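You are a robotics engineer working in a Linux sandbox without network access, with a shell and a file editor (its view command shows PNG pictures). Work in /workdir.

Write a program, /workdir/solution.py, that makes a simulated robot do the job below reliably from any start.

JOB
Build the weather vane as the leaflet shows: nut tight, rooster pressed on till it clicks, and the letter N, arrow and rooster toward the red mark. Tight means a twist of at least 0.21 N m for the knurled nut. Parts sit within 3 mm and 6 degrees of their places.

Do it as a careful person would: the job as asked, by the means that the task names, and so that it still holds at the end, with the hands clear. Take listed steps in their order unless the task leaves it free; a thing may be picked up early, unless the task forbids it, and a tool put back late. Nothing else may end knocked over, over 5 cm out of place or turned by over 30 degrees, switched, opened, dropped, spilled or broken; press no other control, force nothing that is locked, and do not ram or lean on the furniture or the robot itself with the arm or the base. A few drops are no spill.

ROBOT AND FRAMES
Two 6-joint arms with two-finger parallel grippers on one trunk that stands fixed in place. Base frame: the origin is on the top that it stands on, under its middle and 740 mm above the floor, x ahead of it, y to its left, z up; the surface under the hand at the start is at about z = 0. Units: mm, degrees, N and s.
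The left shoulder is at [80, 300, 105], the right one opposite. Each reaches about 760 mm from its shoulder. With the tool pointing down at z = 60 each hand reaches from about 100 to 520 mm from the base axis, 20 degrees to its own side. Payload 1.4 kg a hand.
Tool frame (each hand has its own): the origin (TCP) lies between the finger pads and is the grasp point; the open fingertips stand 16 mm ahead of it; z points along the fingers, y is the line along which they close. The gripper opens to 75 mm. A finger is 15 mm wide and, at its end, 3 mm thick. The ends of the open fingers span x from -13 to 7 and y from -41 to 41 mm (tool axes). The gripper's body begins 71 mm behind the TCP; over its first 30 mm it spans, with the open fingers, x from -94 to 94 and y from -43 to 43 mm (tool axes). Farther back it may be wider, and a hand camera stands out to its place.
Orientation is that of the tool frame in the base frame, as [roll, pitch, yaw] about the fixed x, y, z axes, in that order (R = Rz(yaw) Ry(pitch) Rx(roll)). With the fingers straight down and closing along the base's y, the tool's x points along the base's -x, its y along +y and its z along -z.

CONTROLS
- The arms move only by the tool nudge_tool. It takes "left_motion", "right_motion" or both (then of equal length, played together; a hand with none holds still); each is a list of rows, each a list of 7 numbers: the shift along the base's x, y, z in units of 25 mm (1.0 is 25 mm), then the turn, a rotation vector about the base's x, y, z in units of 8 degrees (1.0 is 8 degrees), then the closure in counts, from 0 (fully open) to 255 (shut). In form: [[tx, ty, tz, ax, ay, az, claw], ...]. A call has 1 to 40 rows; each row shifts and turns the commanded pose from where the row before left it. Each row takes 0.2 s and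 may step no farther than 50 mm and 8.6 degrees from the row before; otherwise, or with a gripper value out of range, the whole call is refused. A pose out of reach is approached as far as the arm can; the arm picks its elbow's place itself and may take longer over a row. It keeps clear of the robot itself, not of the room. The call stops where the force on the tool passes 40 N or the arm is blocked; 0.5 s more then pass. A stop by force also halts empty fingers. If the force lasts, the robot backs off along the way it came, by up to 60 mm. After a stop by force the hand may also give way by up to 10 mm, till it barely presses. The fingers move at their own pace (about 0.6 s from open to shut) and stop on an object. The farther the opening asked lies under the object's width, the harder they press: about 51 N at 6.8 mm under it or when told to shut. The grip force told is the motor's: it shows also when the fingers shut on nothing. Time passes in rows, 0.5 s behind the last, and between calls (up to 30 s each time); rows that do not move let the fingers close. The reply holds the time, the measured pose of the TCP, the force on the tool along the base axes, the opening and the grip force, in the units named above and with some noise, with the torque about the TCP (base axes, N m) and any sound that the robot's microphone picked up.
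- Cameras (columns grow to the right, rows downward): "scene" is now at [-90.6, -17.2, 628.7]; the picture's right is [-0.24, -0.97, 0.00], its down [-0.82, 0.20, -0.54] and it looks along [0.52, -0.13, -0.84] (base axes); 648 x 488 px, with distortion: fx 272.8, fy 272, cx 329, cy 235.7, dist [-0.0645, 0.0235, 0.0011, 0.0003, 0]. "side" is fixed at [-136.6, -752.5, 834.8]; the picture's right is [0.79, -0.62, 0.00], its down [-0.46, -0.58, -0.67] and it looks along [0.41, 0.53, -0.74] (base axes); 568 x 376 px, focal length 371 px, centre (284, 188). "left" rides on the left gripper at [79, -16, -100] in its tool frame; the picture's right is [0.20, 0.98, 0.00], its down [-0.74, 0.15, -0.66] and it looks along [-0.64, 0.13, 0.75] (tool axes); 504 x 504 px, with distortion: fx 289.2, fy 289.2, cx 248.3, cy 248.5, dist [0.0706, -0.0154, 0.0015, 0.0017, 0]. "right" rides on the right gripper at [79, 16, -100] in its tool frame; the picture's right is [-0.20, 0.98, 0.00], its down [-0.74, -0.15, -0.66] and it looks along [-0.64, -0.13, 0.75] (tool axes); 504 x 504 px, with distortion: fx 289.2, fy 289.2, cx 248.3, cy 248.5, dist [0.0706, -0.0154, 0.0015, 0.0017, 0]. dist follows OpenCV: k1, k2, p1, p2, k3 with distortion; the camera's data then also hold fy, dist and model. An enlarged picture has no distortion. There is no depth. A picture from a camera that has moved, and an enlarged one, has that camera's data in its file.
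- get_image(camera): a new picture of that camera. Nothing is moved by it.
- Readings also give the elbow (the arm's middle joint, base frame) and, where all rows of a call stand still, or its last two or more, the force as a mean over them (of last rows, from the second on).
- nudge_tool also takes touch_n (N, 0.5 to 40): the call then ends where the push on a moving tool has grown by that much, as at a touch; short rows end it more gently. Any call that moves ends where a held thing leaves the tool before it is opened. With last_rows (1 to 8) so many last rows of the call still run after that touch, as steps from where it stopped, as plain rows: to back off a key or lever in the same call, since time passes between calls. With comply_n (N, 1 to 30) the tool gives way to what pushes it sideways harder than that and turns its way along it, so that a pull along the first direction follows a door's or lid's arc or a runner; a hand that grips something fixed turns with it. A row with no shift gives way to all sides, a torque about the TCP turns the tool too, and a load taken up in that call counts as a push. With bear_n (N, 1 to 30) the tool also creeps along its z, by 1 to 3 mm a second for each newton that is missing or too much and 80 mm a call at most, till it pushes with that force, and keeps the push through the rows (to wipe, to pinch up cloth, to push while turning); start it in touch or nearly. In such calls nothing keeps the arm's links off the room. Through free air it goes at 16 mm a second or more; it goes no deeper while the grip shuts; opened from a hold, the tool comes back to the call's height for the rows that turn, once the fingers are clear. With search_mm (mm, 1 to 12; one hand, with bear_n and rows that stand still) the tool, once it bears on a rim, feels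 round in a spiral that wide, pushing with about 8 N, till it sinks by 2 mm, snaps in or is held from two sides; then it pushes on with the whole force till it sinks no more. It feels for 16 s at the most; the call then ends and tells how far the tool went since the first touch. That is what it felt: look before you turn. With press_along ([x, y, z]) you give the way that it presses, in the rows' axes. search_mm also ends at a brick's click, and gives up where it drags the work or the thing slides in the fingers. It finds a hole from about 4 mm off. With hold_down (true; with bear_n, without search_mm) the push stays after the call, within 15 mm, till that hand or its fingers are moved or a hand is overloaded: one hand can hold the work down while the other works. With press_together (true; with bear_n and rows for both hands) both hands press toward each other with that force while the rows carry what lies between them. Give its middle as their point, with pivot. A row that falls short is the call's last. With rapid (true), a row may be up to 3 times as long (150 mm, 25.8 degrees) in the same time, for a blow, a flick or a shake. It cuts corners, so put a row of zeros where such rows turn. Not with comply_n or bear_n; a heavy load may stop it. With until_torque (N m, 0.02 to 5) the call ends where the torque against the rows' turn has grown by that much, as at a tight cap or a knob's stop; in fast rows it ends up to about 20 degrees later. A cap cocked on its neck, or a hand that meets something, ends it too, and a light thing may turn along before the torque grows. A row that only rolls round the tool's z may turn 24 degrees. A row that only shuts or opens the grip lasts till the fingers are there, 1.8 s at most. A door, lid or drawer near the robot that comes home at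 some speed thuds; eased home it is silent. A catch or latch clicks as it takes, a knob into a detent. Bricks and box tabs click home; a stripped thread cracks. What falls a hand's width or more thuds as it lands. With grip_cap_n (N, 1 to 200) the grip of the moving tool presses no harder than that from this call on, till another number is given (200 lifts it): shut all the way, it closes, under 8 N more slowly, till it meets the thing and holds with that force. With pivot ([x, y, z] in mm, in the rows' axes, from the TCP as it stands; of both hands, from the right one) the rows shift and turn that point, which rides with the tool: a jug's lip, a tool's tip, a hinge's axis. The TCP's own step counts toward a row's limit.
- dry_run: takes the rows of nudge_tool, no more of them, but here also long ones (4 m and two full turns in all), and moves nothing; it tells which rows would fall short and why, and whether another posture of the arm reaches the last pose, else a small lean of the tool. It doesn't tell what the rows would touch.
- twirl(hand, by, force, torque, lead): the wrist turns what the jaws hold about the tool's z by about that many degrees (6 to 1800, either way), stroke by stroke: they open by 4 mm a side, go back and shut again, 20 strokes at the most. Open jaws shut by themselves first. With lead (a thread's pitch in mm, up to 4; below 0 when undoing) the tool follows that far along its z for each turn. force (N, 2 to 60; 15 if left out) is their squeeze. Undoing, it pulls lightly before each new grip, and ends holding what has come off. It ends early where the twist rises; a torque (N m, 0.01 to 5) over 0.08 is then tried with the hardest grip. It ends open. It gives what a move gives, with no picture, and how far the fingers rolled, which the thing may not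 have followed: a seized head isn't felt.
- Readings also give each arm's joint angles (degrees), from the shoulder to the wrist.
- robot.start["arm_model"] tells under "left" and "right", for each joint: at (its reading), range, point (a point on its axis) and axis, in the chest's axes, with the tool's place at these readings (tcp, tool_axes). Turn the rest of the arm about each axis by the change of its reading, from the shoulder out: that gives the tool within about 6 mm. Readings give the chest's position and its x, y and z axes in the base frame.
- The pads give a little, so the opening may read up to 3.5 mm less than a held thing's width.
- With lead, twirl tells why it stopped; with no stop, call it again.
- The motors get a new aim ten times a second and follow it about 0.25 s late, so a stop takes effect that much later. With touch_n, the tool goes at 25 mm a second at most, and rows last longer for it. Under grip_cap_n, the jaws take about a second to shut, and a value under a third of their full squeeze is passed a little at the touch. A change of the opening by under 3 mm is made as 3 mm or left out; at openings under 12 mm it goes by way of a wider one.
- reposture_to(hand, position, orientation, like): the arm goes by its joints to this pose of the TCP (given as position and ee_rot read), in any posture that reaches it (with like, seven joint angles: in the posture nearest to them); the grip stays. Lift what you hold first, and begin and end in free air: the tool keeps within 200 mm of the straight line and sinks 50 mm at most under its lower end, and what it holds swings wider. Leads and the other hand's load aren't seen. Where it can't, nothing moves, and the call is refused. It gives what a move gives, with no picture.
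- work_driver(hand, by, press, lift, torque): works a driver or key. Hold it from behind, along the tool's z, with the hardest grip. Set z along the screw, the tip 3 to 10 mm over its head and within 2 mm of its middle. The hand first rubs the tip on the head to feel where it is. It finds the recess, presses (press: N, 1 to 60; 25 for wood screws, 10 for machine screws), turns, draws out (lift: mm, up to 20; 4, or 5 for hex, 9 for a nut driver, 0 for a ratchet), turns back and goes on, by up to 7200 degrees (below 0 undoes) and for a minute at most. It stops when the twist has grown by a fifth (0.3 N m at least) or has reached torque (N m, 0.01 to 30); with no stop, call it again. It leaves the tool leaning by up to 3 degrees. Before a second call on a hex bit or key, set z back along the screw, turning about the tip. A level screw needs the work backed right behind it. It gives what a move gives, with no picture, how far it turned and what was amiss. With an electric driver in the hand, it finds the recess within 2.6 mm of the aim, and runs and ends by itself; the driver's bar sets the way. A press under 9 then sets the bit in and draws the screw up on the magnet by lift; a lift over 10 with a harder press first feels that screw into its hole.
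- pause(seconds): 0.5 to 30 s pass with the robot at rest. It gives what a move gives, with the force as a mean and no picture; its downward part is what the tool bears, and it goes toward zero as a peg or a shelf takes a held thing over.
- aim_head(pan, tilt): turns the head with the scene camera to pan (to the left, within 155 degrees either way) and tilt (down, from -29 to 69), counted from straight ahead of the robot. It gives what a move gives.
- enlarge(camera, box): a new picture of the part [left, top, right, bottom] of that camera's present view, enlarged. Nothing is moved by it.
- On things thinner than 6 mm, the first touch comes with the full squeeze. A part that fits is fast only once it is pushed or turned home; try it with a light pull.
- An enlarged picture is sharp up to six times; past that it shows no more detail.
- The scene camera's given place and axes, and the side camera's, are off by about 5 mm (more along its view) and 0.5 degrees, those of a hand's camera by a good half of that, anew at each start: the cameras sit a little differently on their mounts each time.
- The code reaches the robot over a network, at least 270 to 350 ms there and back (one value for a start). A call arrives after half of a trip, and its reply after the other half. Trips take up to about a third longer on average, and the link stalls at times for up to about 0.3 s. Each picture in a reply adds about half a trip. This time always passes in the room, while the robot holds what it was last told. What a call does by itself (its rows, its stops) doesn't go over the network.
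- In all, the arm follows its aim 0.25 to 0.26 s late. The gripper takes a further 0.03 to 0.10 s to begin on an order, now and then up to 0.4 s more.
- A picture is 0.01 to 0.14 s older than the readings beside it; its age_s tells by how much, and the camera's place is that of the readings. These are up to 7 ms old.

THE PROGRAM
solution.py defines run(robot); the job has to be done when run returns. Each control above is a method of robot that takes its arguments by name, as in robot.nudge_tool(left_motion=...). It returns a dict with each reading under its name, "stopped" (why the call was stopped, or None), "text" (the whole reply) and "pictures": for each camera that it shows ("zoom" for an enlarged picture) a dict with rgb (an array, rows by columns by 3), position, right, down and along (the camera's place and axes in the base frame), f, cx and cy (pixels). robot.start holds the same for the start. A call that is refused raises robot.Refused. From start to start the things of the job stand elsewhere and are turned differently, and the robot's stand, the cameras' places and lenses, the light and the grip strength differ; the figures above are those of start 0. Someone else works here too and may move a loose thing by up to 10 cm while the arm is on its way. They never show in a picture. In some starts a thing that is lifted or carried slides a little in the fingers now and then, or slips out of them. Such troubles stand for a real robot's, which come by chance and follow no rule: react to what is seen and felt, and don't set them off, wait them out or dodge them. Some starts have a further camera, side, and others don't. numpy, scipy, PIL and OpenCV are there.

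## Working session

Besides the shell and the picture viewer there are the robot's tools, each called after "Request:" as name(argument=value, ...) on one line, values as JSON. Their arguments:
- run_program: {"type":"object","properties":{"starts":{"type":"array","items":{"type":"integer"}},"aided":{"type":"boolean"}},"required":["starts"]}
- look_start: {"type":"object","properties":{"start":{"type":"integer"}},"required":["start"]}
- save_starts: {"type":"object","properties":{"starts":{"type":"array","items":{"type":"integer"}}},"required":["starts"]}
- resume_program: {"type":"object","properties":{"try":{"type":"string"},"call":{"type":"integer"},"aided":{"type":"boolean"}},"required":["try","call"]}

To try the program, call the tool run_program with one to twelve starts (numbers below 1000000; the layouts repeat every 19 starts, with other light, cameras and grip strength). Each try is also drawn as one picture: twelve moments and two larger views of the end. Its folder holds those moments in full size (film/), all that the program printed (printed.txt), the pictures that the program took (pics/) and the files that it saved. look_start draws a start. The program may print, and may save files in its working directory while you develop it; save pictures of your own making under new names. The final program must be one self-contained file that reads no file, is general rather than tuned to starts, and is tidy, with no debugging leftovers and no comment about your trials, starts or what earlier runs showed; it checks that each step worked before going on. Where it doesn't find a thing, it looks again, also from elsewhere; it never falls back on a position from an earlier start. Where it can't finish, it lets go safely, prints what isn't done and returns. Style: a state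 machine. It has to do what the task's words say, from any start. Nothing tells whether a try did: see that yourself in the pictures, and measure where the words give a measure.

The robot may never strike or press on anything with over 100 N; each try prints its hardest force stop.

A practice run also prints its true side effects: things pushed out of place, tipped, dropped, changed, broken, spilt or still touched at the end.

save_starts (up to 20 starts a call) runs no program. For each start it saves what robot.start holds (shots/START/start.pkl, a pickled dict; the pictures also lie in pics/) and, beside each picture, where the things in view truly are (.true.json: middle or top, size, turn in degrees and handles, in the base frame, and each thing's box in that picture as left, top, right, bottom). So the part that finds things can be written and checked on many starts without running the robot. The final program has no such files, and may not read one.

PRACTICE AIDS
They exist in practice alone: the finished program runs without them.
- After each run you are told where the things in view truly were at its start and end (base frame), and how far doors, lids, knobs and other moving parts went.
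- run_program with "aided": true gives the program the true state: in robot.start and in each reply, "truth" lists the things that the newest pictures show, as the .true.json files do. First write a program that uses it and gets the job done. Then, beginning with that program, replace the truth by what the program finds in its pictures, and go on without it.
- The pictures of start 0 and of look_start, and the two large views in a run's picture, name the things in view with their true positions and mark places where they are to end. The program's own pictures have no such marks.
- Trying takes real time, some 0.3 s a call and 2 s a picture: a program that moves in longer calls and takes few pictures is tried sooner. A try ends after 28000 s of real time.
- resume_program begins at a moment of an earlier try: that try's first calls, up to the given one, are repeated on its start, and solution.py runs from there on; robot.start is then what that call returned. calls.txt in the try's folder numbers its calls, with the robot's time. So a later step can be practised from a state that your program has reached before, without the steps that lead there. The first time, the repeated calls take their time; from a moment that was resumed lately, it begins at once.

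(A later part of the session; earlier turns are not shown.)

```bash
cd /workdir && cat src/s50_rig.py src/s58_search.py src/s59_hunt.py
```

```text
# ---------------------------------------------------------------- moving and looking

PLAY = {"base": 0, "holder": (0.8, 0.8, 0, 0, 0, 0.4), "mast": (0.25, 0.25, 0.1, 0.6, 0.6, 1),
        "cross": (0.3, 0.3, 0.2, 0.8, 0.8, 1.5), "arrow": (0.3, 0.3, 0.2, 0.8, 0.8, 2)}
LOW_THINGS = 40  # travel stays above whatever may lie unseen on the table


def claw_for(gap):
    return int(np.clip(round(255 * (1 - gap / 75)), 0, 255))


def eased(poses, mm, degrees):
    """Poses along a densely given path, one to a row, beginning and ending slowly."""
    steps = np.array([difference(b, a) for a, b in zip(poses, poses[1:])])
    along = np.r_[0, np.cumsum(np.maximum(norm(steps[:, :3]) / mm, norm(steps[:, 3:]) / degrees) + 1e-9)]
    count = 1
    while (speeds := np.minimum(np.minimum(np.arange(count) + 1, count - np.arange(count)) / 3, 1)).sum() < along[-1]:
        count += 1
    places = np.interp(np.cumsum(speeds) / speeds.sum() * along[-1], along, np.arange(len(poses)))
    return [moved(poses[k], steps[k] * (place - k)) for place, k in zip(places, np.minimum(places.astype(int), len(steps) - 1))]


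class Rig:
    """The robot together with all that is believed about it and about the things around it."""

    def __init__(self, robot):
        self.robot, self.belief, self.clicked = robot, Belief(), False
        self.things = {name: Thing(self.belief, name) for name in SHAPES}
        self.arms = {hand: Arm(self.belief, hand, robot.start) for hand in HANDS}
        self.cameras = {name: Camera(self.belief, name, robot.start["pictures"][name], self.arms.get(name))
                        for name in ("scene", *HANDS)}

    def other(self, arm):
        return self.arms[HANDS[arm.hand == "right"]]

    def note(self, reply):
        for arm in self.arms.values():
            arm.update(reply)
        self.clicked |= "snap" in reply["text"]
        return reply

    # Moves. Poses are true poses of the tool unless they are called readings.

    def play(self, arm, readings, **options):
        """Leads the arm's aim through these readings, one to a row; the reply of the last call is returned."""
        steps = [difference(b, a) for a, b in zip([arm.aim] + readings, readings)]
        rows = [[float(value) for value in (*step[:3] / 25, *step[3:] / 8, arm.claw)] for step in steps]
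        for first in range(0, len(rows), 40):
            reply = self.note(self.robot.nudge_tool(**{arm.hand + "_motion": rows[first:first + 40]}, **options))
            arm.aim = arm.read if reply["stopped"] else readings[:first + 40][-1]
            if arm.load and not arm.holding():
                raise Trouble(f"the {arm.load.name} slipped out of the fingers")
            if reply["stopped"] and options:
                break
            if reply["stopped"]:
                raise Trouble(f"the {arm.hand} arm {reply['stopped']}")
        return reply

    def push(self, arm, *poses, mm=15, degrees=5, **options):
        """Moves the aim straight from pose to pose, whether or not the soft arm can follow."""
        return self.play(arm, eased([arm.aim] + [arm.reading_for(where) for where in poses], mm, degrees), **options)

    def glide(self, arm, *poses, **options):
        """Moves a tool that is in free air straight from pose to pose, making up for what it trails its aim."""
        arm.aim = arm.read
        return self.push(arm, *poses, **options)

    def relax(self, arm):
        """Takes back what the aim has been pushed beyond the tool."""
        self.play(arm, eased([arm.aim, arm.read], 8, 3))

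    def settle(self, arm, where, mm=1.0, tries=4):
        """Corrects for sag and friction until the tool rests at the pose."""
        wound = np.zeros(6)
        for _ in range(tries):
            off = difference(arm.reading_for(where), arm.read)
            if norm(off[:3]) < mm and norm(off[3:]) < 0.7 * mm:
                break
            self.glide(arm, where)
            wound += difference(arm.aim, arm.read)
            if norm(wound[:3]) > 10:
                arm.aim = moved(arm.read, wound)
                raise Trouble(f"something is in the way of the {arm.hand} hand")

    def solids(self, *without):
        return [solid for thing in self.things.values() if thing not in without for solid in thing.solids()]

    def space(self, arm, gap=None, postures=()):
        """The room for this arm's travel, with what it holds; the other arm is going to take the postures."""
        load = as_balls(carry(arm.load.relative(), arm.load.shape.hull(10)), 3) if arm.load else np.zeros((0, 4))
        return Space(arm.hand, round(arm.gap if gap is None else gap), self.solids(arm.load),
                     [self.other(arm).true_joints(), *postures], load, LOW_THINGS)

    def travel(self, arm, where, gap=None, stop_short=False):
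        """Takes the tool clear of everything to a pose, or only to the start of the last, straight stretch.

        The fingers take the new gap only after the hand has backed out into the open.
        """
        space, speed = self.space(arm, gap), (30, 6) if arm.load else (42, 8)
        out, before = self.space(arm).way_out(arm.pose(), space), space.way_out(where, space)
        ends = backward(arm.hand, np.array([out, before]))
        way = space.route(*ends, 22) or space.route(*ends, 12)
        if way is None:
            raise Trouble(f"there is no clear way for the {arm.hand} arm")
        if norm(difference(out, arm.pose())) > 3:
            self.glide(arm, out, mm=20)
        corners, readings = [arm.joints] + [arm.joints_for(forward(arm.hand, joints)) for joints in way], []
        for a, b in zip(corners, corners[1:]):
            readings += eased([forward(arm.hand, joints) for joints in np.linspace(a, b, int(np.abs(b - a).max() / 3) + 2)], *speed)
        if not stop_short:
            readings += eased([readings[-1], arm.reading_for(where)], 20, 5)
        arm.aim, arm.claw = arm.read, arm.claw if gap is None else claw_for(gap)
        self.play(arm, readings)

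    def grip(self, arm, gap, **options):
        arm.claw = claw_for(gap)
        return self.play(arm, [arm.aim], **options)

    # Looks.

    def picture(self, camera, points=None, margin=10):
        """A new picture, enlarged around the points if there are any."""
        if points is None:
            view = View(self.robot.get_image(camera=camera.name)["pictures"][camera.name])
        else:
            view = View(self.robot.enlarge(camera=camera.name, box=camera.box(points, margin))["pictures"]["zoom"])
        if camera.arm:
            camera.arm.set_read(view.given @ inverse(camera.mount))
        else:
            camera.mount = view.given
        for arm in self.arms.values():
            if arm is camera.arm or arm.load:
                arm.refresh()
        return view

    def faces(self, without=None):
        """All that can hide a thing from a camera."""
        return np.vstack([arm.faces() for arm in self.arms.values() if arm is not without]
                         + [carry(thing.pose(), thing.shape.faces) for thing in self.things.values()
                            if thing is not without and thing.known() and thing.name not in ("can", "leaflet")])

    def in_view(self, camera, thing):
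        """Whether a good part of a thing should show in a camera's picture."""
        eye, pixels = inverse(camera.pose()), camera.pixels(thing.points())
        inside = ((pixels > 10) & (pixels < camera.size - 10)).all(1)
        return (inside & ~hidden(carry(eye, thing.points()), carry(eye, self.faces(thing)))).mean() > 0.4

    def match(self, camera, view, thing, doubt=0):
        """Lays a thing on a picture, allowing that it has moved by the doubt (mm and degrees, in its parent's axes)."""
        expected, covariance = self.belief.expect(lambda: inverse(camera.pose()) @ thing.pose())
        covariance += model_noise(expected)
        eye = inverse(camera.pose())
        root = np.kron(np.eye(2), (eye @ thing.parent.pose() if thing.parent else eye)[:3, :3]) * doubt
        match = Match(view, thing.shape, expected, covariance + root @ root.T, carry(eye, self.faces(thing)))
        match.surprise = match.distance(covariance)
        return match

    def observe(self, camera, view, thing, doubt=None, least=0.55):
        """Learns a thing's pose from a picture, where it is expected or else within the doubt; tells whether it was seen."""
        match, moved_by = self.match(camera, view, thing), None
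        if doubt is not None and match.count and (match.found < 0.8 or match.surprise > 4):
            wider = self.match(camera, view, thing, doubt)
            if wider.found * min(wider.count / match.count / 0.85, 1) > match.found + (-0.01 if match.surprise > 4 else 0.08):
                match, moved_by = wider, doubt
        if match.found < least or match.count < 25:
            return False
        if moved_by is not None:
            self.belief.loosen(thing.name, moved_by, thing.anchor[:3, :3].T)
        elif match.surprise > 3.5:
            self.belief.loosen((camera.name, "drift" if camera.arm else "mount"), Arm.DRIFT)
            self.unsettle(thing)
        self.belief.learn(lambda: inverse(camera.pose()) @ thing.pose(), match.pose, match.information, match.pull,
                          model_noise(match.pose))
        return True

    def unsettle(self, thing):
        """A thing has been touched: it, and all that bears it, may have shifted within its play."""
        for bearer in thing.bearers():
            self.belief.loosen(bearer.name, PLAY.get(bearer.name, (0.3, 0.3, 0.2, 0.7, 0.7, 1)))

    def calibrate_camera(self, arm):
        """Finds how a hand's camera sits on its mount from the fingers in its picture."""
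        camera, fingers = self.cameras[arm.hand], finger_shape(arm.gap)
        view = self.picture(camera, carry(arm.pose(), fingers.hull()), 12)
        match = Match(view, fingers, *self.belief.expect(lambda: inverse(camera.seat())), np.zeros((0, 3, 3)))
        if match.found > 0.5:
            self.belief.learn(lambda: inverse(camera.seat()), match.pose, match.information, match.pull,
                              np.diag(np.square([0.2, 0.6, 0.8, 0.5, 0.5, 0.3])))
        return match.found > 0.5


# ---------------------------------------------------------------- looking at things and finding them

IN_SLOT = (0.6, 0.6, 0.5, 1.5, 1.5, 2)
OBSTACLES = ("can", "leaflet", "stand")
FOLDED, RAISED = (-25, 92, 70, 0, 0), (20, 45, 70, 0, 0)


def park(rig, arm, swing=40, posture=FOLDED):
    """Takes the arm up high at its own side."""
    options = np.array([(-SIDE[arm.hand] * (swing + more), *posture) for more in (0, 15, -15, 30, -30)], float)
    joints = options[np.argmax(np.minimum(rig.space(arm).clearance(options), 38))]
    if np.abs(arm.true_joints() - joints).max() > 8:
        rig.travel(arm, forward(arm.hand, joints), None if arm.load else 75)


def look(rig, camera, doubts, around=None, margin=8, least=0.55):
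    """One enlarged picture of some things, each with its doubt; returns those that were seen."""
    view = rig.picture(camera, np.vstack([thing.points() for thing in doubts]) if around is None else around, margin)
    return [thing for thing, doubt in doubts.items() if rig.observe(camera, view, thing, doubt, least)]


def facing(camera, point, yaw, tilt, distance):
    """The tool pose at which the hand's camera has a point in good view."""
    where = tool_pose((0, 0, 0), yaw, tilt)
    return shift(*point - carry(where @ camera.seat(), unit((0, -0.3, 1)) * distance)) @ where


def bearing_of(vector):
    return np.arctan2(vector[1], vector[0]) / DEG


def go_to_see(rig, arm, points, options, costs, postures=()):
    """Takes a free hand's camera to the cheapest of the options (yaw, tilt, distance) that shows the points, if any does."""
    camera = rig.cameras[arm.hand]
    poses = np.array([facing(camera, points.mean(0), *option) for option in options])
    joints = backward(arm.hand, poses)
    space, faces = rig.space(arm, 75, postures), rig.faces(arm)
    best, least = None, np.inf
    for k in np.argsort(costs, kind="stable"):
        if costs[k] < least and joint_room(arm.hand, joints[k]) > 7 and space.clearance(joints[k])[0] > 30:
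            eye = inverse(poses[k] @ camera.seat())
            cost = costs[k] + 4 * hidden(carry(eye, points), carry(eye, faces), 25).mean()
            if cost < least:
                best, least = poses[k], cost
    if best is not None:
        rig.travel(arm, best, 75)
        return camera


def views_of(rig, arm, points, *wishes):
    """Takes a hand's camera to views near the wished ones (yaw from straight out, tilt, distance), one after the other."""
    changes = grid((0, -20, 20, -45, 45), (0, -12, 12, -25, 25, 40), (0, 50, 110, 180))
    for wish in wishes:
        options = changes + wish + (bearing_of(points.mean(0) - SHOULDER[arm.hand]), 0, 0)
        if camera := go_to_see(rig, arm, points, options, norm(changes / (20, 12, 50))):
            yield camera


def all_views(rig):
    """Cameras on the table: the head's, with the arms at several places so that nothing stays behind them, then the hands'."""
    for swing, posture in ((40, FOLDED), (15, RAISED), (85, FOLDED)):
        for arm in rig.arms.values():
            park(rig, arm, swing, posture)
        for pan in (-15, -60, 35):
            rig.note(rig.robot.aim_head(pan=pan, tilt=58))
            yield rig.cameras["scene"]
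    for arm in rig.arms.values():
        for reach, bearing in itertools.product((420, 220), (-80, -40, 0, 40, 80)):
            spot = SHOULDER[arm.hand] * (1, 1, 0) + rz(bearing)[:, 0] * reach
            yield from views_of(rig, arm, spot + circle(60, 20), (0, 15, 330))
        park(rig, arm)


def scan(rig, camera, things):
    """Searches one wide picture for things that stand on the table; each find is checked in an enlarged picture."""
    view, eye = rig.picture(camera), camera.pose()
    maps = colour_maps(view, eye, uncovered(view, eye, rig.faces()))
    for thing in things:
        before, obstacle = thing.anchor, thing.name in OBSTACLES
        more = [np.c_[carry(other.anchor, LOOKS[name][:, :3]), LOOKS[name][:, 3:]]
                for name, other in rig.things.items() if other.parent is thing and name in LOOKS]
        for score, where in candidates(view, eye, maps * uncovered(view, eye, rig.faces()), PATTERNS[thing.name], more):
            if score < (0.7 if obstacle else 0.55):
                break
            thing.put(None, where, ON_TABLE)
            if obstacle or look(rig, camera, {thing: None}, margin=25, least=0.42 if more and score > 0.75 else 0.5):
                rig.belief.loosen(thing.name, (3, 3, 0.3, 0.1, 0.1, 0.7))
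                break
            thing.anchor, thing.lost = before, True


def search(rig, things, first=()):
    """Looks for lost things, with the first cameras and then from ever more places; obstacles may well be absent."""
    for count, camera in enumerate(itertools.chain(first, all_views(rig))):
        scan(rig, camera, [thing for thing in things if thing.lost])
        missing = [thing.name for thing in things if thing.lost and (thing.name not in OBSTACLES or count < 5)]
        if not missing:
            return
    raise Trouble("nowhere to be seen: " + ", ".join(missing))


def redness(view, camera, thing, point):
    pixel = view.project(carry(inverse(camera.pose()) @ thing.pose(), point + circle(5, 0)))
    red, green, _ = np.log(sample(view.rgb, pixel[None])[0].mean(0) + 8)
    return red - green


def calibrate(rig):
    """Learns the arms' errors by looking at the base from several sides, and makes sure on which side its red mark is."""
    base, north = rig.things["base"], 0
    for arm in rig.arms.values():
        mounted, seen = False, 0
        park(rig, rig.other(arm))
        for camera in views_of(rig, arm, carry(base.pose(), circle(40, 20)),
                               (0, 15, 260), (-55, 15, 230), (0, 45, 220), (55, 15, 230), (0, -10, 230)):
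            mounted = mounted or rig.calibrate_camera(arm)
            view = rig.picture(camera, base.points(), 15 if seen else 50)
            if rig.observe(camera, view, base, least=0.5):
                seen += 1
                north += redness(view, camera, base, (55, 0, 14)) - redness(view, camera, base, (-55, 0, 14))
        if seen < 2:
            raise Trouble(f"the {arm.hand} hand's camera did not find the base")
    if north < 0:
        base.pass_to(None, spin(180))


# ---------------------------------------------------------------- finding a part that has fallen or been moved

LYING = np.array([3, 3, 4, 5, 5, 4])
NOTHING = np.zeros((0, 3, 3))


def blots(rig, camera, part, near, tried):
    """Places within reach where a picture shows the part's colour and nothing is known to be; near and new ones first."""
    view, eye = rig.picture(camera), camera.pose()
    free = cv2.erode(uncovered(view, eye, rig.faces()), np.ones((5, 5), np.uint8))
    spots = grid(range(-100, 700, 4), range(-900, 900, 4), 6)
    shown = read(view, eye, (colour_maps(view, eye, free) > 0) * free, spots, part.colour).astype(np.float32)
    shown *= np.min([norm(spots - shoulder) for shoulder in SHOULDER.values()], 0) < 650
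    for solid in STAND + rig.things["leaflet"].solids() + rig.things["can"].solids():
        shown *= solid.distance(spots) > 15
    density = cv2.GaussianBlur(shown.reshape(200, -1), (0, 0), part.size / 10).ravel()
    worth = np.where(density > 0.02, np.minimum(density * 4, 0.5) + density / 4 - norm((spots - near)[:, :2]) / 1500, -np.inf)
    for spot in tried:
        worth[norm(spots - spot) < part.size + 10] -= 0.3
    for _ in range(3):
        spot = spots[worth.argmax()]
        if worth.max() > -0.4:
            close = norm(spots - spot) < part.size + 15
            worth[close] = -np.inf
            yield np.average(spots[close], 0, shown[close] + 1e-6)


def ground(rig, spot):
    """The height at which something that has fallen on this spot comes to lie."""
    return max(height * (rig.things[name].solids()[0].distance(spot * (1, 1, 0) + UP) < 0)
               for name, height in (("base", 17), ("holder", 14)))


def lay(rig, camera, part, spot):
    """How well, and at which pose, the part best fits an enlarged picture if it lies somehow near this spot."""
    shape, reach = SHAPES[part.name], 0.3 * part.size + 30
    spot = np.r_[spot[:2], ground(rig, spot)]
    view = rig.picture(camera, spot + circle(part.size + reach, 10), 0)
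    eye, trials, best = inverse(camera.pose()), [], (0, None)
    for rest in part.rests:
        for turn in np.arange(0, 1 if shape.round and lean(rest) < 1 else 360, max(2, 240 / part.size)):
            guess, middle = eye @ pose(rz(turn), spot) @ rest, carry(eye, spot)
            edges = Edges(view, shape, guess, NOTHING, 150)
            pixels, score = best_shift(view, edges, min(reach * edges.scale, 200))
            ray = view.ray(view.project(middle) + pixels)
            trials.append((score, shift(*ray * (middle @ eye[:3, 2]) / (ray @ eye[:3, 2]) - middle) @ guess))
    root = np.kron(np.eye(2), eye[:3, :3]) * LYING
    faces = carry(eye, rig.faces())
    for _, guess in sorted(trials, key=lambda trial: -trial[0])[:10]:
        match = Match(view, shape, guess, root @ root.T, faces)
        worth = match.found * min(match.count / 60, 1) * min(match.unhidden / 0.6, 1)
        best = max(best, (worth, camera.pose() @ match.pose), key=lambda entry: entry[0])
    return best


def make_sure(rig, part, where):
    """Looks closely from several sides at what seems to be the part; if it is, its pose is known afterwards."""
    thing, seen = rig.things[part.name], 0
    points = carry(where, thing.shape.hull())
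    arm = min(rig.arms.values(), key=lambda arm: abs(norm(points.mean(0) - SHOULDER[arm.hand]) - 330))
    park(rig, rig.other(arm))
    for camera in views_of(rig, arm, points, (0, 0, 200 + part.size)):
        found, where = lay(rig, camera, part, points.mean(0))
        if found < 0.55:
            return False
    thing.put(None, where, LYING * (1, 1, 2, 1.5, 1.5, 1))
    for camera in views_of(rig, arm, thing.points(), *[(yaw, 25, 170 + part.size) for yaw in (0, -55, 55)]):
        seen += bool(look(rig, camera, {thing: NUDGED}, margin=20))
    if seen < 2:
        thing.forget()
        return False
    lies_flat(rig, part)
    return True


def lies_flat(rig, part):
    """A part that seems to lie on the table in one of its natural ways is taken to do so exactly."""
    thing = rig.things[part.name]
    where = thing.pose()
    if thing.points()[:, 2].min() < 3.5:
        ups = np.array([(rest @ symmetry)[2, :3] for rest in part.rests for symmetry in part.symmetries])
        up = where[:3, :3] @ ups[np.argmax(ups @ where[2, :3])]
        if up[2] > np.cos(7 * DEG) and not (thing.shape.sphere and abs(where[2, 2]) < 0.9):
            middle = thing.points().mean(0)
            where = shift(*middle) @ pose(from_rotvec(np.cross(up, UP) / DEG)) @ shift(*-middle) @ where
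        where = shift(z=-carry(where, thing.shape.hull(2))[:, 2].min()) @ where
        rig.belief.learn(thing.pose, where, np.diag([0, 0, 4, 1, 1, 0]))


def hunt(rig, part, near, first):
    """Finds a part that was lost near a place, with the first cameras and then from ever more places."""
    tried = []
    for count, camera in enumerate(itertools.chain(first, all_views(rig))):
        for spot in [*blots(rig, camera, part, near, tried), *[near] * (count < 6)]:
            tried.append(spot)
            found, where = lay(rig, camera, part, spot)
            if found > 0.5 and make_sure(rig, part, where):
                return
    raise Trouble(f"the {part.name} is nowhere to be seen")
```

```bash
cd /workdir && cat src/s55_grips.py
```

```text
# ---------------------------------------------------------------- the leaflet's steps and how each part can be held

ANY_TURN = range(0, 360, 15)
QUARTERS = (0, 90, 180, 270)
MAST_TIP = 176
SIDEWAYS = (82, 90, 104, 118, 132, -48, -62, -76, -90, -104)  # tilts for parts that lie on their side
STANDOFF = shift(z=-50)
HOVER = 12  # how far over its berth a part is brought
DETOUR, HAND_OVER = 2, 3  # the costs of setting a part down on its way, and of passing it from hand to hand


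class Hold:
    """A grip on a part: the tool's pose in the part's frame, the part's width there, and how unwelcome the grip is.

    Only a firm hold will do for putting the part in its final place.
    """

    def __init__(self, name, tool, width, spare, cost, firm):
        self.name, self.tool, self.width, self.cost, self.firm = name, tool, width, cost, firm
        self.opening = min(width + spare, 75)

    def tightness(self):
        """The cost of how near the open hand comes to the part itself; it is infinite where they would touch."""
        points = as_balls(carry(inverse(self.tool), SHAPES[self.name].hull(4)), 0)
        hand, body = (gaps(balls, points).min() for balls in (hand_balls("right", self.opening), BODY_BALLS))
        return max(1 - body / 22, 0) ** 2 if hand > 1.5 and body > 7 else np.inf

    @functools.lru_cache(None)
    def shortfall(self, height):
        """How far above its seat, at this height on the mast, the hand has to stop before its palm meets the tip."""
        balls = place_balls(self.tool[:3, 3] + height * UP, self.tool[:3, :3], BODY_BALLS)
        rises = np.arange(0, 200, 2)
        apart = SHAPES["mast"].solids[-1].distance(balls[:, :3] + rises[:, None, None] * UP) - balls[:, 3]
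        return rises[np.argmax(apart.min(1) > 4)]


def holds(name, centres, yaws, tilts, aheads, width, spare=24, best=35, cost=0.0, firm=True, slant=0):
    """A family of holds; the first centre, the first depth and the best tilt are the most welcome."""
    return [Hold(name, pose(ry(slant), centre) @ tool_pose((0, 0, 0), yaw, tilt) @ shift(z=-ahead), width, spare,
                 cost + 0.1 * k + 0.15 * n + abs(abs(tilt) - best) / 80, firm)
            for k, centre in enumerate(centres) for yaw in yaws for tilt in tilts for n, ahead in enumerate(aheads)]


def heights(*zs, x=0.0):
    return [(x, 0, z) for z in zs]


def lying_flat(centre, width, thickness, cost=1.5, slant=0):
    """Families of holds by the very fingertips, which stay just clear of the table on which a flat part lies."""
    return [([centre], (90, 270), [tilt], [15 + (1.4 - thickness / 2 + 6 * np.cos(tilt * DEG)) / np.sin(abs(tilt) * DEG)],
             width, 16, 90, cost, True, slant) for tilt in (60, 70, *SIDEWAYS)]


def resting(shape, rot):
    """A shape's pose when it lies on the table like this, with its middle over the origin."""
    points = shape.hull(2) @ rot.T
    return pose(rot, -np.r_[(points.min(0) + points.max(0))[:2] / 2, points[:, 2].min()])


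class Part:
    """A step of the leaflet: the part goes to its seat on the host, which it first meets at the entry height above it.

    It looks the same at the given turns, and after a fall it lies tipped by one of the given angles.
    """

    def __init__(self, name, host, seat, entry, same, tipped, *families):
        self.name, self.host, self.seat, self.entry, self.same = name, host, seat, entry, same
        self.holds = [hold for family in families for hold in holds(name, *family)]
        self.rests = [resting(SHAPES[name], rx(angle)) for angle in tipped]
        self.size = max(norm(carry(rest, SHAPES[name].hull())[:, :2]).max() for rest in self.rests)
        self.colour = int(SHAPES[name].sharp[0, 12])
        ends = [np.eye(4)] + [pose(rx(180), SHAPES[name].hull()[:, 2].max() * UP)] * SHAPES[name].round
        self.symmetries = np.array([end @ spin(turn) for end in ends for turn in same])


def on_mast(name, height, same, tipped, *families):
    return Part(name, "mast", shift(z=height), MAST_TIP - height, same, tipped, *families)


def on_cross(name, bearing, turn, edges, same=(0,)):
    """A letter is held by its faces or by its edges, which lie at these two places along it."""
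    return Part(name, "cross", spin(bearing) @ shift(85.2, 0, 18) @ spin(turn - bearing), 13, same, (90, -90),
                (heights(22, 16), (0, 180), range(-20, 72, 4), (4, 9), 6, 24, 30),
                (heights(17, x=np.mean(edges)), (90, 270), range(-20, 72, 4), (6, 10), np.ptp(edges), 15, 33, 0.3),
                *lying_flat((0, 0, 5), 29.8, 6.6))


TILTS = [*range(-30, 76, 4), *SIDEWAYS]
PARTS = {part.name: part for part in (
    Part("mast", "base", shift(z=55.5), 32, QUARTERS, [93.7],
         (heights(60, 45, 75, 90, 105), [0], range(24, 92, 4), (0, 10), 12, 28, 62), (heights(50), [0], SIDEWAYS[2:], [10], 12)),
    on_mast("sleeve", 5, ANY_TURN, (0, 90), (heights(16), [0], TILTS, [5], 28)),
    on_mast("large ball", 30, ANY_TURN, (0, 35, 55, 72, 90), (heights(25), [0], TILTS, [3], 56)),
    on_mast("cross", 80, QUARTERS, (0, 180), (heights(18), [0], TILTS, [11], 24.8),
            ([(45, 0, 4), (64, 0, 4)], (0, 180), (0, 20, 40, 140, 160, 180, 200), [11], 7.7, 24, 20, 1, False)),
    on_cross("S", 180, 0, (-14.9, 15)), on_cross("N", 0, 0, (-15, 15)),
    on_cross("W", 90, 90, (-20.2, 20.2), (0, 180)), on_cross("E", 270, 90, (-13.2, 14.8)),
    on_mast("small ball", 104, ANY_TURN, (0, 48, 70, 90), (heights(16), [0], TILTS, [5], 40)),
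    on_mast("nut", 142, ANY_TURN, (0, 90), (heights(9), [0], TILTS, [12], 30.7, 24, 30)),
    on_mast("arrow", 150, (0,), (0, 90, -90), (heights(39), (90, 270), TILTS, [9], 21.8, 24, 40),
            (heights(22), (0, 180), TILTS, [6], 21.7, 24, 30, 0.3),
            ([(55, 0, 24), (-48, 0, 24)], (0, 180), range(-30, 50, 10), [6], 7.6, 24, 20, 1, False)),
    Part("rooster", "arrow", shift(z=46), 12, (0,), (90, -90),
         (heights(40, 33, 47, 27), (0, 180), range(22, 80, 2), (4, 9, 14), 8, 24, 50),
         ([(22.5, 0, 64)], (90, 270), range(62, 92, 4), [12], 18.4, 14, 74, 2.5, True, 14),
         ([(23, 0, 70), (-27, 0, 72)], (0, 180), range(-20, 70, 10), [8], 8, 24, 30, 1, False),
         *lying_flat((23, 0, 66), 18.4, 7.9, 2.5, 13)))}


# ---------------------------------------------------------------- choosing arm, hold and way

class Berth:
    """Where a part can be put: a seat on a host (None is the table), met at the entry height, with its turns' costs.

    A part that is not to stand upright there has a rest. At a berth that is aloft, the other hand takes it over.
    """

    def __init__(self, host, seat, entry, turns, final=False, rest=np.eye(4), aloft=False):
        self.host, self.seat, self.entry, self.turns = host, seat, entry, turns
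        self.final, self.rest, self.aloft = final, rest, aloft

    def pose(self):
        return self.host.pose() @ self.seat if self.host else self.seat

    def place(self, turn=0):
        """The pose of a part that has been put here."""
        return self.pose() @ spin(turn) @ self.rest

    def threaded(self):
        return self.host is not None and self.host.name == "mast"

    def mouth(self):
        """The height over the seat at which the host ends."""
        return self.entry if self.threaded() else 0

    def shortfall(self, hold):
        return hold.shortfall(self.seat[2, 3]) if self.threaded() else 0

    def deep_enough(self, hold):
        """The height over the seat from which a part that is let go finds the rest of its way."""
        return self.shortfall(hold) + 8 if self.threaded() else 0.5 * self.entry

    def receive(self, thing, turn):
        """The thing has been put here; a turn that makes no difference to it is left out."""
        seat = self.seat if self.host and turn in PARTS[thing.name].same else self.seat @ spin(turn)
        thing.put(self.host, seat @ self.rest, (0.5, 0.5, 0.7, 1.2, 1.2, 2.5) if self.host else ON_TABLE, self.entry)


class End:
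    """One end of a carry for one arm: for each hold, the ways (lists of tool poses) by which that end can be served."""

    def __init__(self, arm, space, holds, turns, ways, costs, spare=None, least=3.5):
        self.space, self.holds, self.turns, self.spare, self.least, self.known = space, holds, list(turns), spare, least, {}
        self.joints, room = backward(arm.hand, ways), arm.room(ways).min(-1)
        twisted = np.square(self.joints[..., 4:] / 100).sum(-1).max(-1)
        self.costs = np.where(room > least, costs + 2 * np.maximum(1 - room / 18, 0) ** 2 + 0.5 * twisted, np.inf)
        self.bounds = self.costs.min(1)

    def best(self, k):
        """The least cost for a hold, now with clearance, and the turn that has it."""
        if k not in self.known:
            hold, best = self.holds[k], (np.inf, None)
            for n in np.argsort(self.costs[k]):
                if self.costs[k, n] < best[0] - 0.05 and self.costs[k, n] + hold.tightness < best[0] - 0.05:
                    gap = hold.opening if self.spare is None else min(hold.width + self.spare, 75)
                    clear = self.space.clearance(self.joints[k, n], gap, 4).min()
                    cost = self.costs[k, n] + hold.tightness + 2 * max(1 - clear / 20, 0) ** 2
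                    if clear > self.least and cost < best[0]:
                        best = cost, self.turns[n]
            self.known[k] = best
        return self.known[k]

    def varied(self):
        """The best holds as (cost, hold, turn), without those that are much like a better one."""
        kept = []
        for cost, k in sorted((self.best(k)[0] + hold.cost, k) for k, hold in enumerate(self.holds)):
            if cost < np.inf and all(norm(difference(self.holds[k].tool, other.tool)) > 14 for _, other, _ in kept):
                kept.append((cost, self.holds[k], self.best(k)[1]))
        return kept


def approach(grips):
    return [grips @ STANDOFF, grips @ shift(z=-22), grips]


def pick_end(arm, space, part, where, entry, costs):
    grips = where @ part.symmetries @ np.array([hold.tool for hold in part.holds])[:, None]
    return End(arm, space, part.holds, part.symmetries, np.stack([*approach(grips), shift(z=entry + 10) @ grips], 2), np.array(costs))


def place_end(arm, space, holds, berth, least=3.5):
    goals = about(berth.pose(), berth.turns, berth.rest @ np.array([hold.tool for hold in holds])[:, None])
    shortfalls = np.array([[berth.shortfall(hold)] for hold in holds])
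    low, high = goals.copy(), shift(z=berth.entry + 10) @ goals
    low[..., 2, 3] += shortfalls
    ways = np.stack([high, (low + high) / 2, low, low @ shift(z=-35)], 2)
    unfit = np.array([[np.inf if berth.final and not hold.firm else 0] for hold in holds])
    return End(arm, space, holds, berth.turns, ways, shortfalls / 25 + unfit + list(berth.turns.values()), 12, least)


class Leg:
    """One carry: which arm takes the part, with which hold, from which side, to which berth and at which turn there."""

    def __init__(self, cost=np.inf, arm=None, hold=None, side=None, berth=None, turn=0):
        self.cost, self.arm, self.hold, self.side, self.berth, self.turn = cost, arm, hold, side, berth, turn


def price(leg):
    return leg.cost


def best_leg(picks, places, berth, limit=np.inf):
    """The cheapest carry between two ends, each given for both arms; its cost is infinite if none is under the limit."""
    best = Leg()
    options = [(pick.bounds[k] + places[arm].bounds[k] + hold.cost, arm.hand, k, arm, hold)
               for arm, pick in picks.items() for k, hold in enumerate(pick.holds)]
    for bound, _, k, arm, hold in sorted(options):
        if bound >= min(best.cost, limit):
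            break
        first, side = picks[arm].best(k)
        if first + places[arm].bounds[k] + hold.cost < min(best.cost, limit):
            second, turn = places[arm].best(k)
            if first + second + hold.cost < min(best.cost, limit):
                best = Leg(first + second + hold.cost, arm, hold, side, berth, turn)
    return best


def table_places(rig, thing, rest):
    """Clear places for a part with this rest on the table, the best first."""
    solids, points = rig.solids(thing) + STAND, carry(rest, thing.shape.hull(15))
    same = PARTS[thing.name].same if lean(rest) < 1 else (0,)
    found = []
    for spot, turn in itertools.product(grid(range(220, 580, 50), range(-500, 501, 50), 0), range(0, 360 // len(same), 30)):
        seat = pose(rz(turn), spot)
        if (clear := min(solid.distance(carry(seat, points)).min() for solid in solids)) > 25:
            cost = norm(spot - rig.things["base"].pose()[:3, 3] / 2 - (150, 0, 0)) / 8 - min(clear, 70)
            found.append((cost, Berth(None, seat, 0, dict.fromkeys(same, 0), rest=rest)))
    return [berth for _, berth in sorted(found, key=lambda entry: entry[0])[:80]]


def resting_places(rig, part, fallen=False):
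    """Berths at which a part can be set down, to be taken up in another way; one that has fallen may also be laid down."""
    thing, holder = rig.things[part.name], rig.things["holder"]
    if part.name in LETTER_OUTLINES:
        yield from (Berth(holder, SLOTS["mast"] @ spin(turn), 13, {0: 0}) for turn in ANY_TURN)
    elif part.name in SLOTS:
        yield from (Berth(holder, SLOTS[part.name], part.entry, {turn: 0}) for turn in (0, 180))
    else:
        yield from table_places(rig, thing, np.eye(4))
    for rest in part.rests if fallen else ():
        if abs(lean(rest) - 90) < 5:
            yield from table_places(rig, thing, rest)


@functools.lru_cache
def meeting_poses(hand):
    """Poses at which a hand may hold a part out to the other hand."""
    options = grid((190, 260, 330, 400), (-110, -40, 30), (150, 220, 290), (20, 50, 80, 110), (15, 40, 65), (0, -45, 45, -90, 90))
    return np.array([tool_pose((x, y * SIDE[hand], z), yaw * SIDE[hand], tilt) @ spin(roll) for x, y, z, yaw, tilt, roll in options])


def meeting(giver, taker, given, taken, solids):
    """The cost and the part's pose of the best place where the two hands can hold it like this at the same time."""
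    tools = meeting_poses(giver.hand)
    places = tools @ inverse(given.tool)
    grips = np.stack(approach(places @ taken.tool), 1)
    room = np.minimum(giver.room(tools), taker.room(grips).min(1))
    costs = np.where(room > 8, 2 * np.maximum(1 - room / 35, 0) ** 2 + 0.3 * (1 - places[:, 2, 2]), np.inf)
    load = as_balls(carry(inverse(given.tool), SHAPES[given.name].hull(10)), 3)
    space = Space(giver.hand, given.opening, solids, load=load, floor=LOW_THINGS)
    for k in np.argsort(costs)[:min(np.isfinite(costs).sum(), 120)]:
        joints = backward(giver.hand, np.array(approach(tools[k])))
        if space.clearance(joints).min() > 25:
            other = Space(taker.hand, taken.opening, solids, joints[2:], other_gap=given.width)
            if other.clearance(backward(taker.hand, grips[k])).min() > 9:
                return costs[k], places[k]
    return np.inf, None


def hands_apart(given, taken):
    """The distance between two hands that hold the same part, the second one with its fingers open."""
    first, second = (place_balls(hold.tool[:3, 3], hold.tool[:3, :3], hand_balls("right", gap))
                     for hold, gap in ((given, given.width), (taken, taken.opening)))
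    return gaps(first, second).min()


def best_hand_over(rig, picks, places, solids, limit):
    """The cheapest carry to a place in the air from which the other hand brings the part to the second end."""
    best = Leg()
    for giver, pick in picks.items():
        taker = rig.other(giver)
        pairs = [(first + second + HAND_OVER, given, side, taken) for (first, given, side), (second, taken, _)
                 in itertools.product(pick.varied(), places[taker].varied()) if hands_apart(given, taken) > 13]
        for cost, given, side, taken in sorted(pairs, key=lambda pair: pair[0])[:40]:
            more, where = meeting(giver, taker, given, taken, solids) if cost + 0.5 < limit else (np.inf, None)
            if cost + more < limit:
                berth = Berth(None, shift(*where[:3, 3] - HOVER * UP), 0, {0: 0}, rest=pose(where[:3, :3]), aloft=True)
                best, limit = Leg(cost + more, giver, given, side, berth), cost + more
    return best


class Way:
    """Plans how a part gets from where it is to a berth; holds like those of the shunned legs are avoided."""

    def __init__(self, rig, part, shunned):
        self.rig, self.part, self.shunned, thing = rig, part, shunned, rig.things[part.name]
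        self.solids, self.fallen = rig.solids(thing), isinstance(thing.parent, Arm) or lean(thing.pose()) > 20
        self.spaces = {arm: Space(arm.hand, 75, self.solids) for arm in rig.arms.values()}
        if isinstance(giver := thing.parent, Arm):
            taker = rig.other(giver)
            beside = Space(taker.hand, 75, self.solids, [giver.true_joints()], other_gap=giver.gap)
            self.source = self.picks(thing.pose(), -10, {taker: beside})
        else:
            self.source = self.picks(thing.pose(), thing.entry, self.spaces)

    def picks(self, where, entry, spaces):
        def dislike(arm, hold):
            return sum(leg.arm is arm and norm(difference(leg.hold.tool, hold.tool)) < 14 for leg in self.shunned)

        return {arm: pick_end(arm, space, self.part, where, entry, [[dislike(arm, hold)] for hold in self.part.holds])
                for arm, space in spaces.items()}

    def places(self, berth):
        return {arm: place_end(arm, space, self.part.holds, berth) for arm, space in self.spaces.items()}

    def first_leg(self, goal, limit=np.inf):
        """A carry straight to the goal or, where that is much easier, to a rest or the other hand; it costs the whole way."""
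        target = self.places(goal)
        best, least = best_leg(self.source, target, goal, limit), min(end.bounds.min() for end in target.values())
        if least == np.inf:
            return best
        for berth in resting_places(self.rig, self.part, self.fallen):
            if (spare := min(best.cost - 0.1, limit) - DETOUR) < least + 0.5:
                break
            if (first := best_leg(self.source, self.places(berth), berth, spare - least)).arm:
                onward = self.picks(berth.place(), berth.entry, self.spaces)
                first.cost += DETOUR + best_leg(onward, target, goal, spare - first.cost).cost
                best = min(best, first, key=price)
        if min(best.cost, limit) > least + HAND_OVER + 1.5:
            best = min(best, best_hand_over(self.rig, self.source, target, self.solids, min(best.cost, limit)), key=price)
        return best

    def next_leg(self, goal):
        """The first leg to the goal; failing that, a part that has fallen is stood up somewhere."""
        places = itertools.islice(resting_places(self.rig, self.part), 8 if self.fallen else 0)
        for berth in itertools.chain([goal], places):
            if (leg := self.first_leg(berth)).arm:
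                return leg
        raise Trouble(f"no hand can bring the {self.part.name} to its place")


def plan_placing(rig, leg, berths):
    """The leg once more, for the hold as it has turned out, to the first of the berths that is in reach."""
    arm, hold = leg.arm, copy.copy(leg.hold)
    hold.tool = inverse(arm.load.relative())
    space = Space(arm.hand, 75, rig.solids(arm.load))
    for berth in berths:
        cost, turn = place_end(arm, space, [hold], berth, -1).best(0)
        if turn is not None:
            return Leg(cost, arm, hold, None, berth, turn)
    raise Trouble(f"the {arm.load.name} cannot be put anywhere")
```

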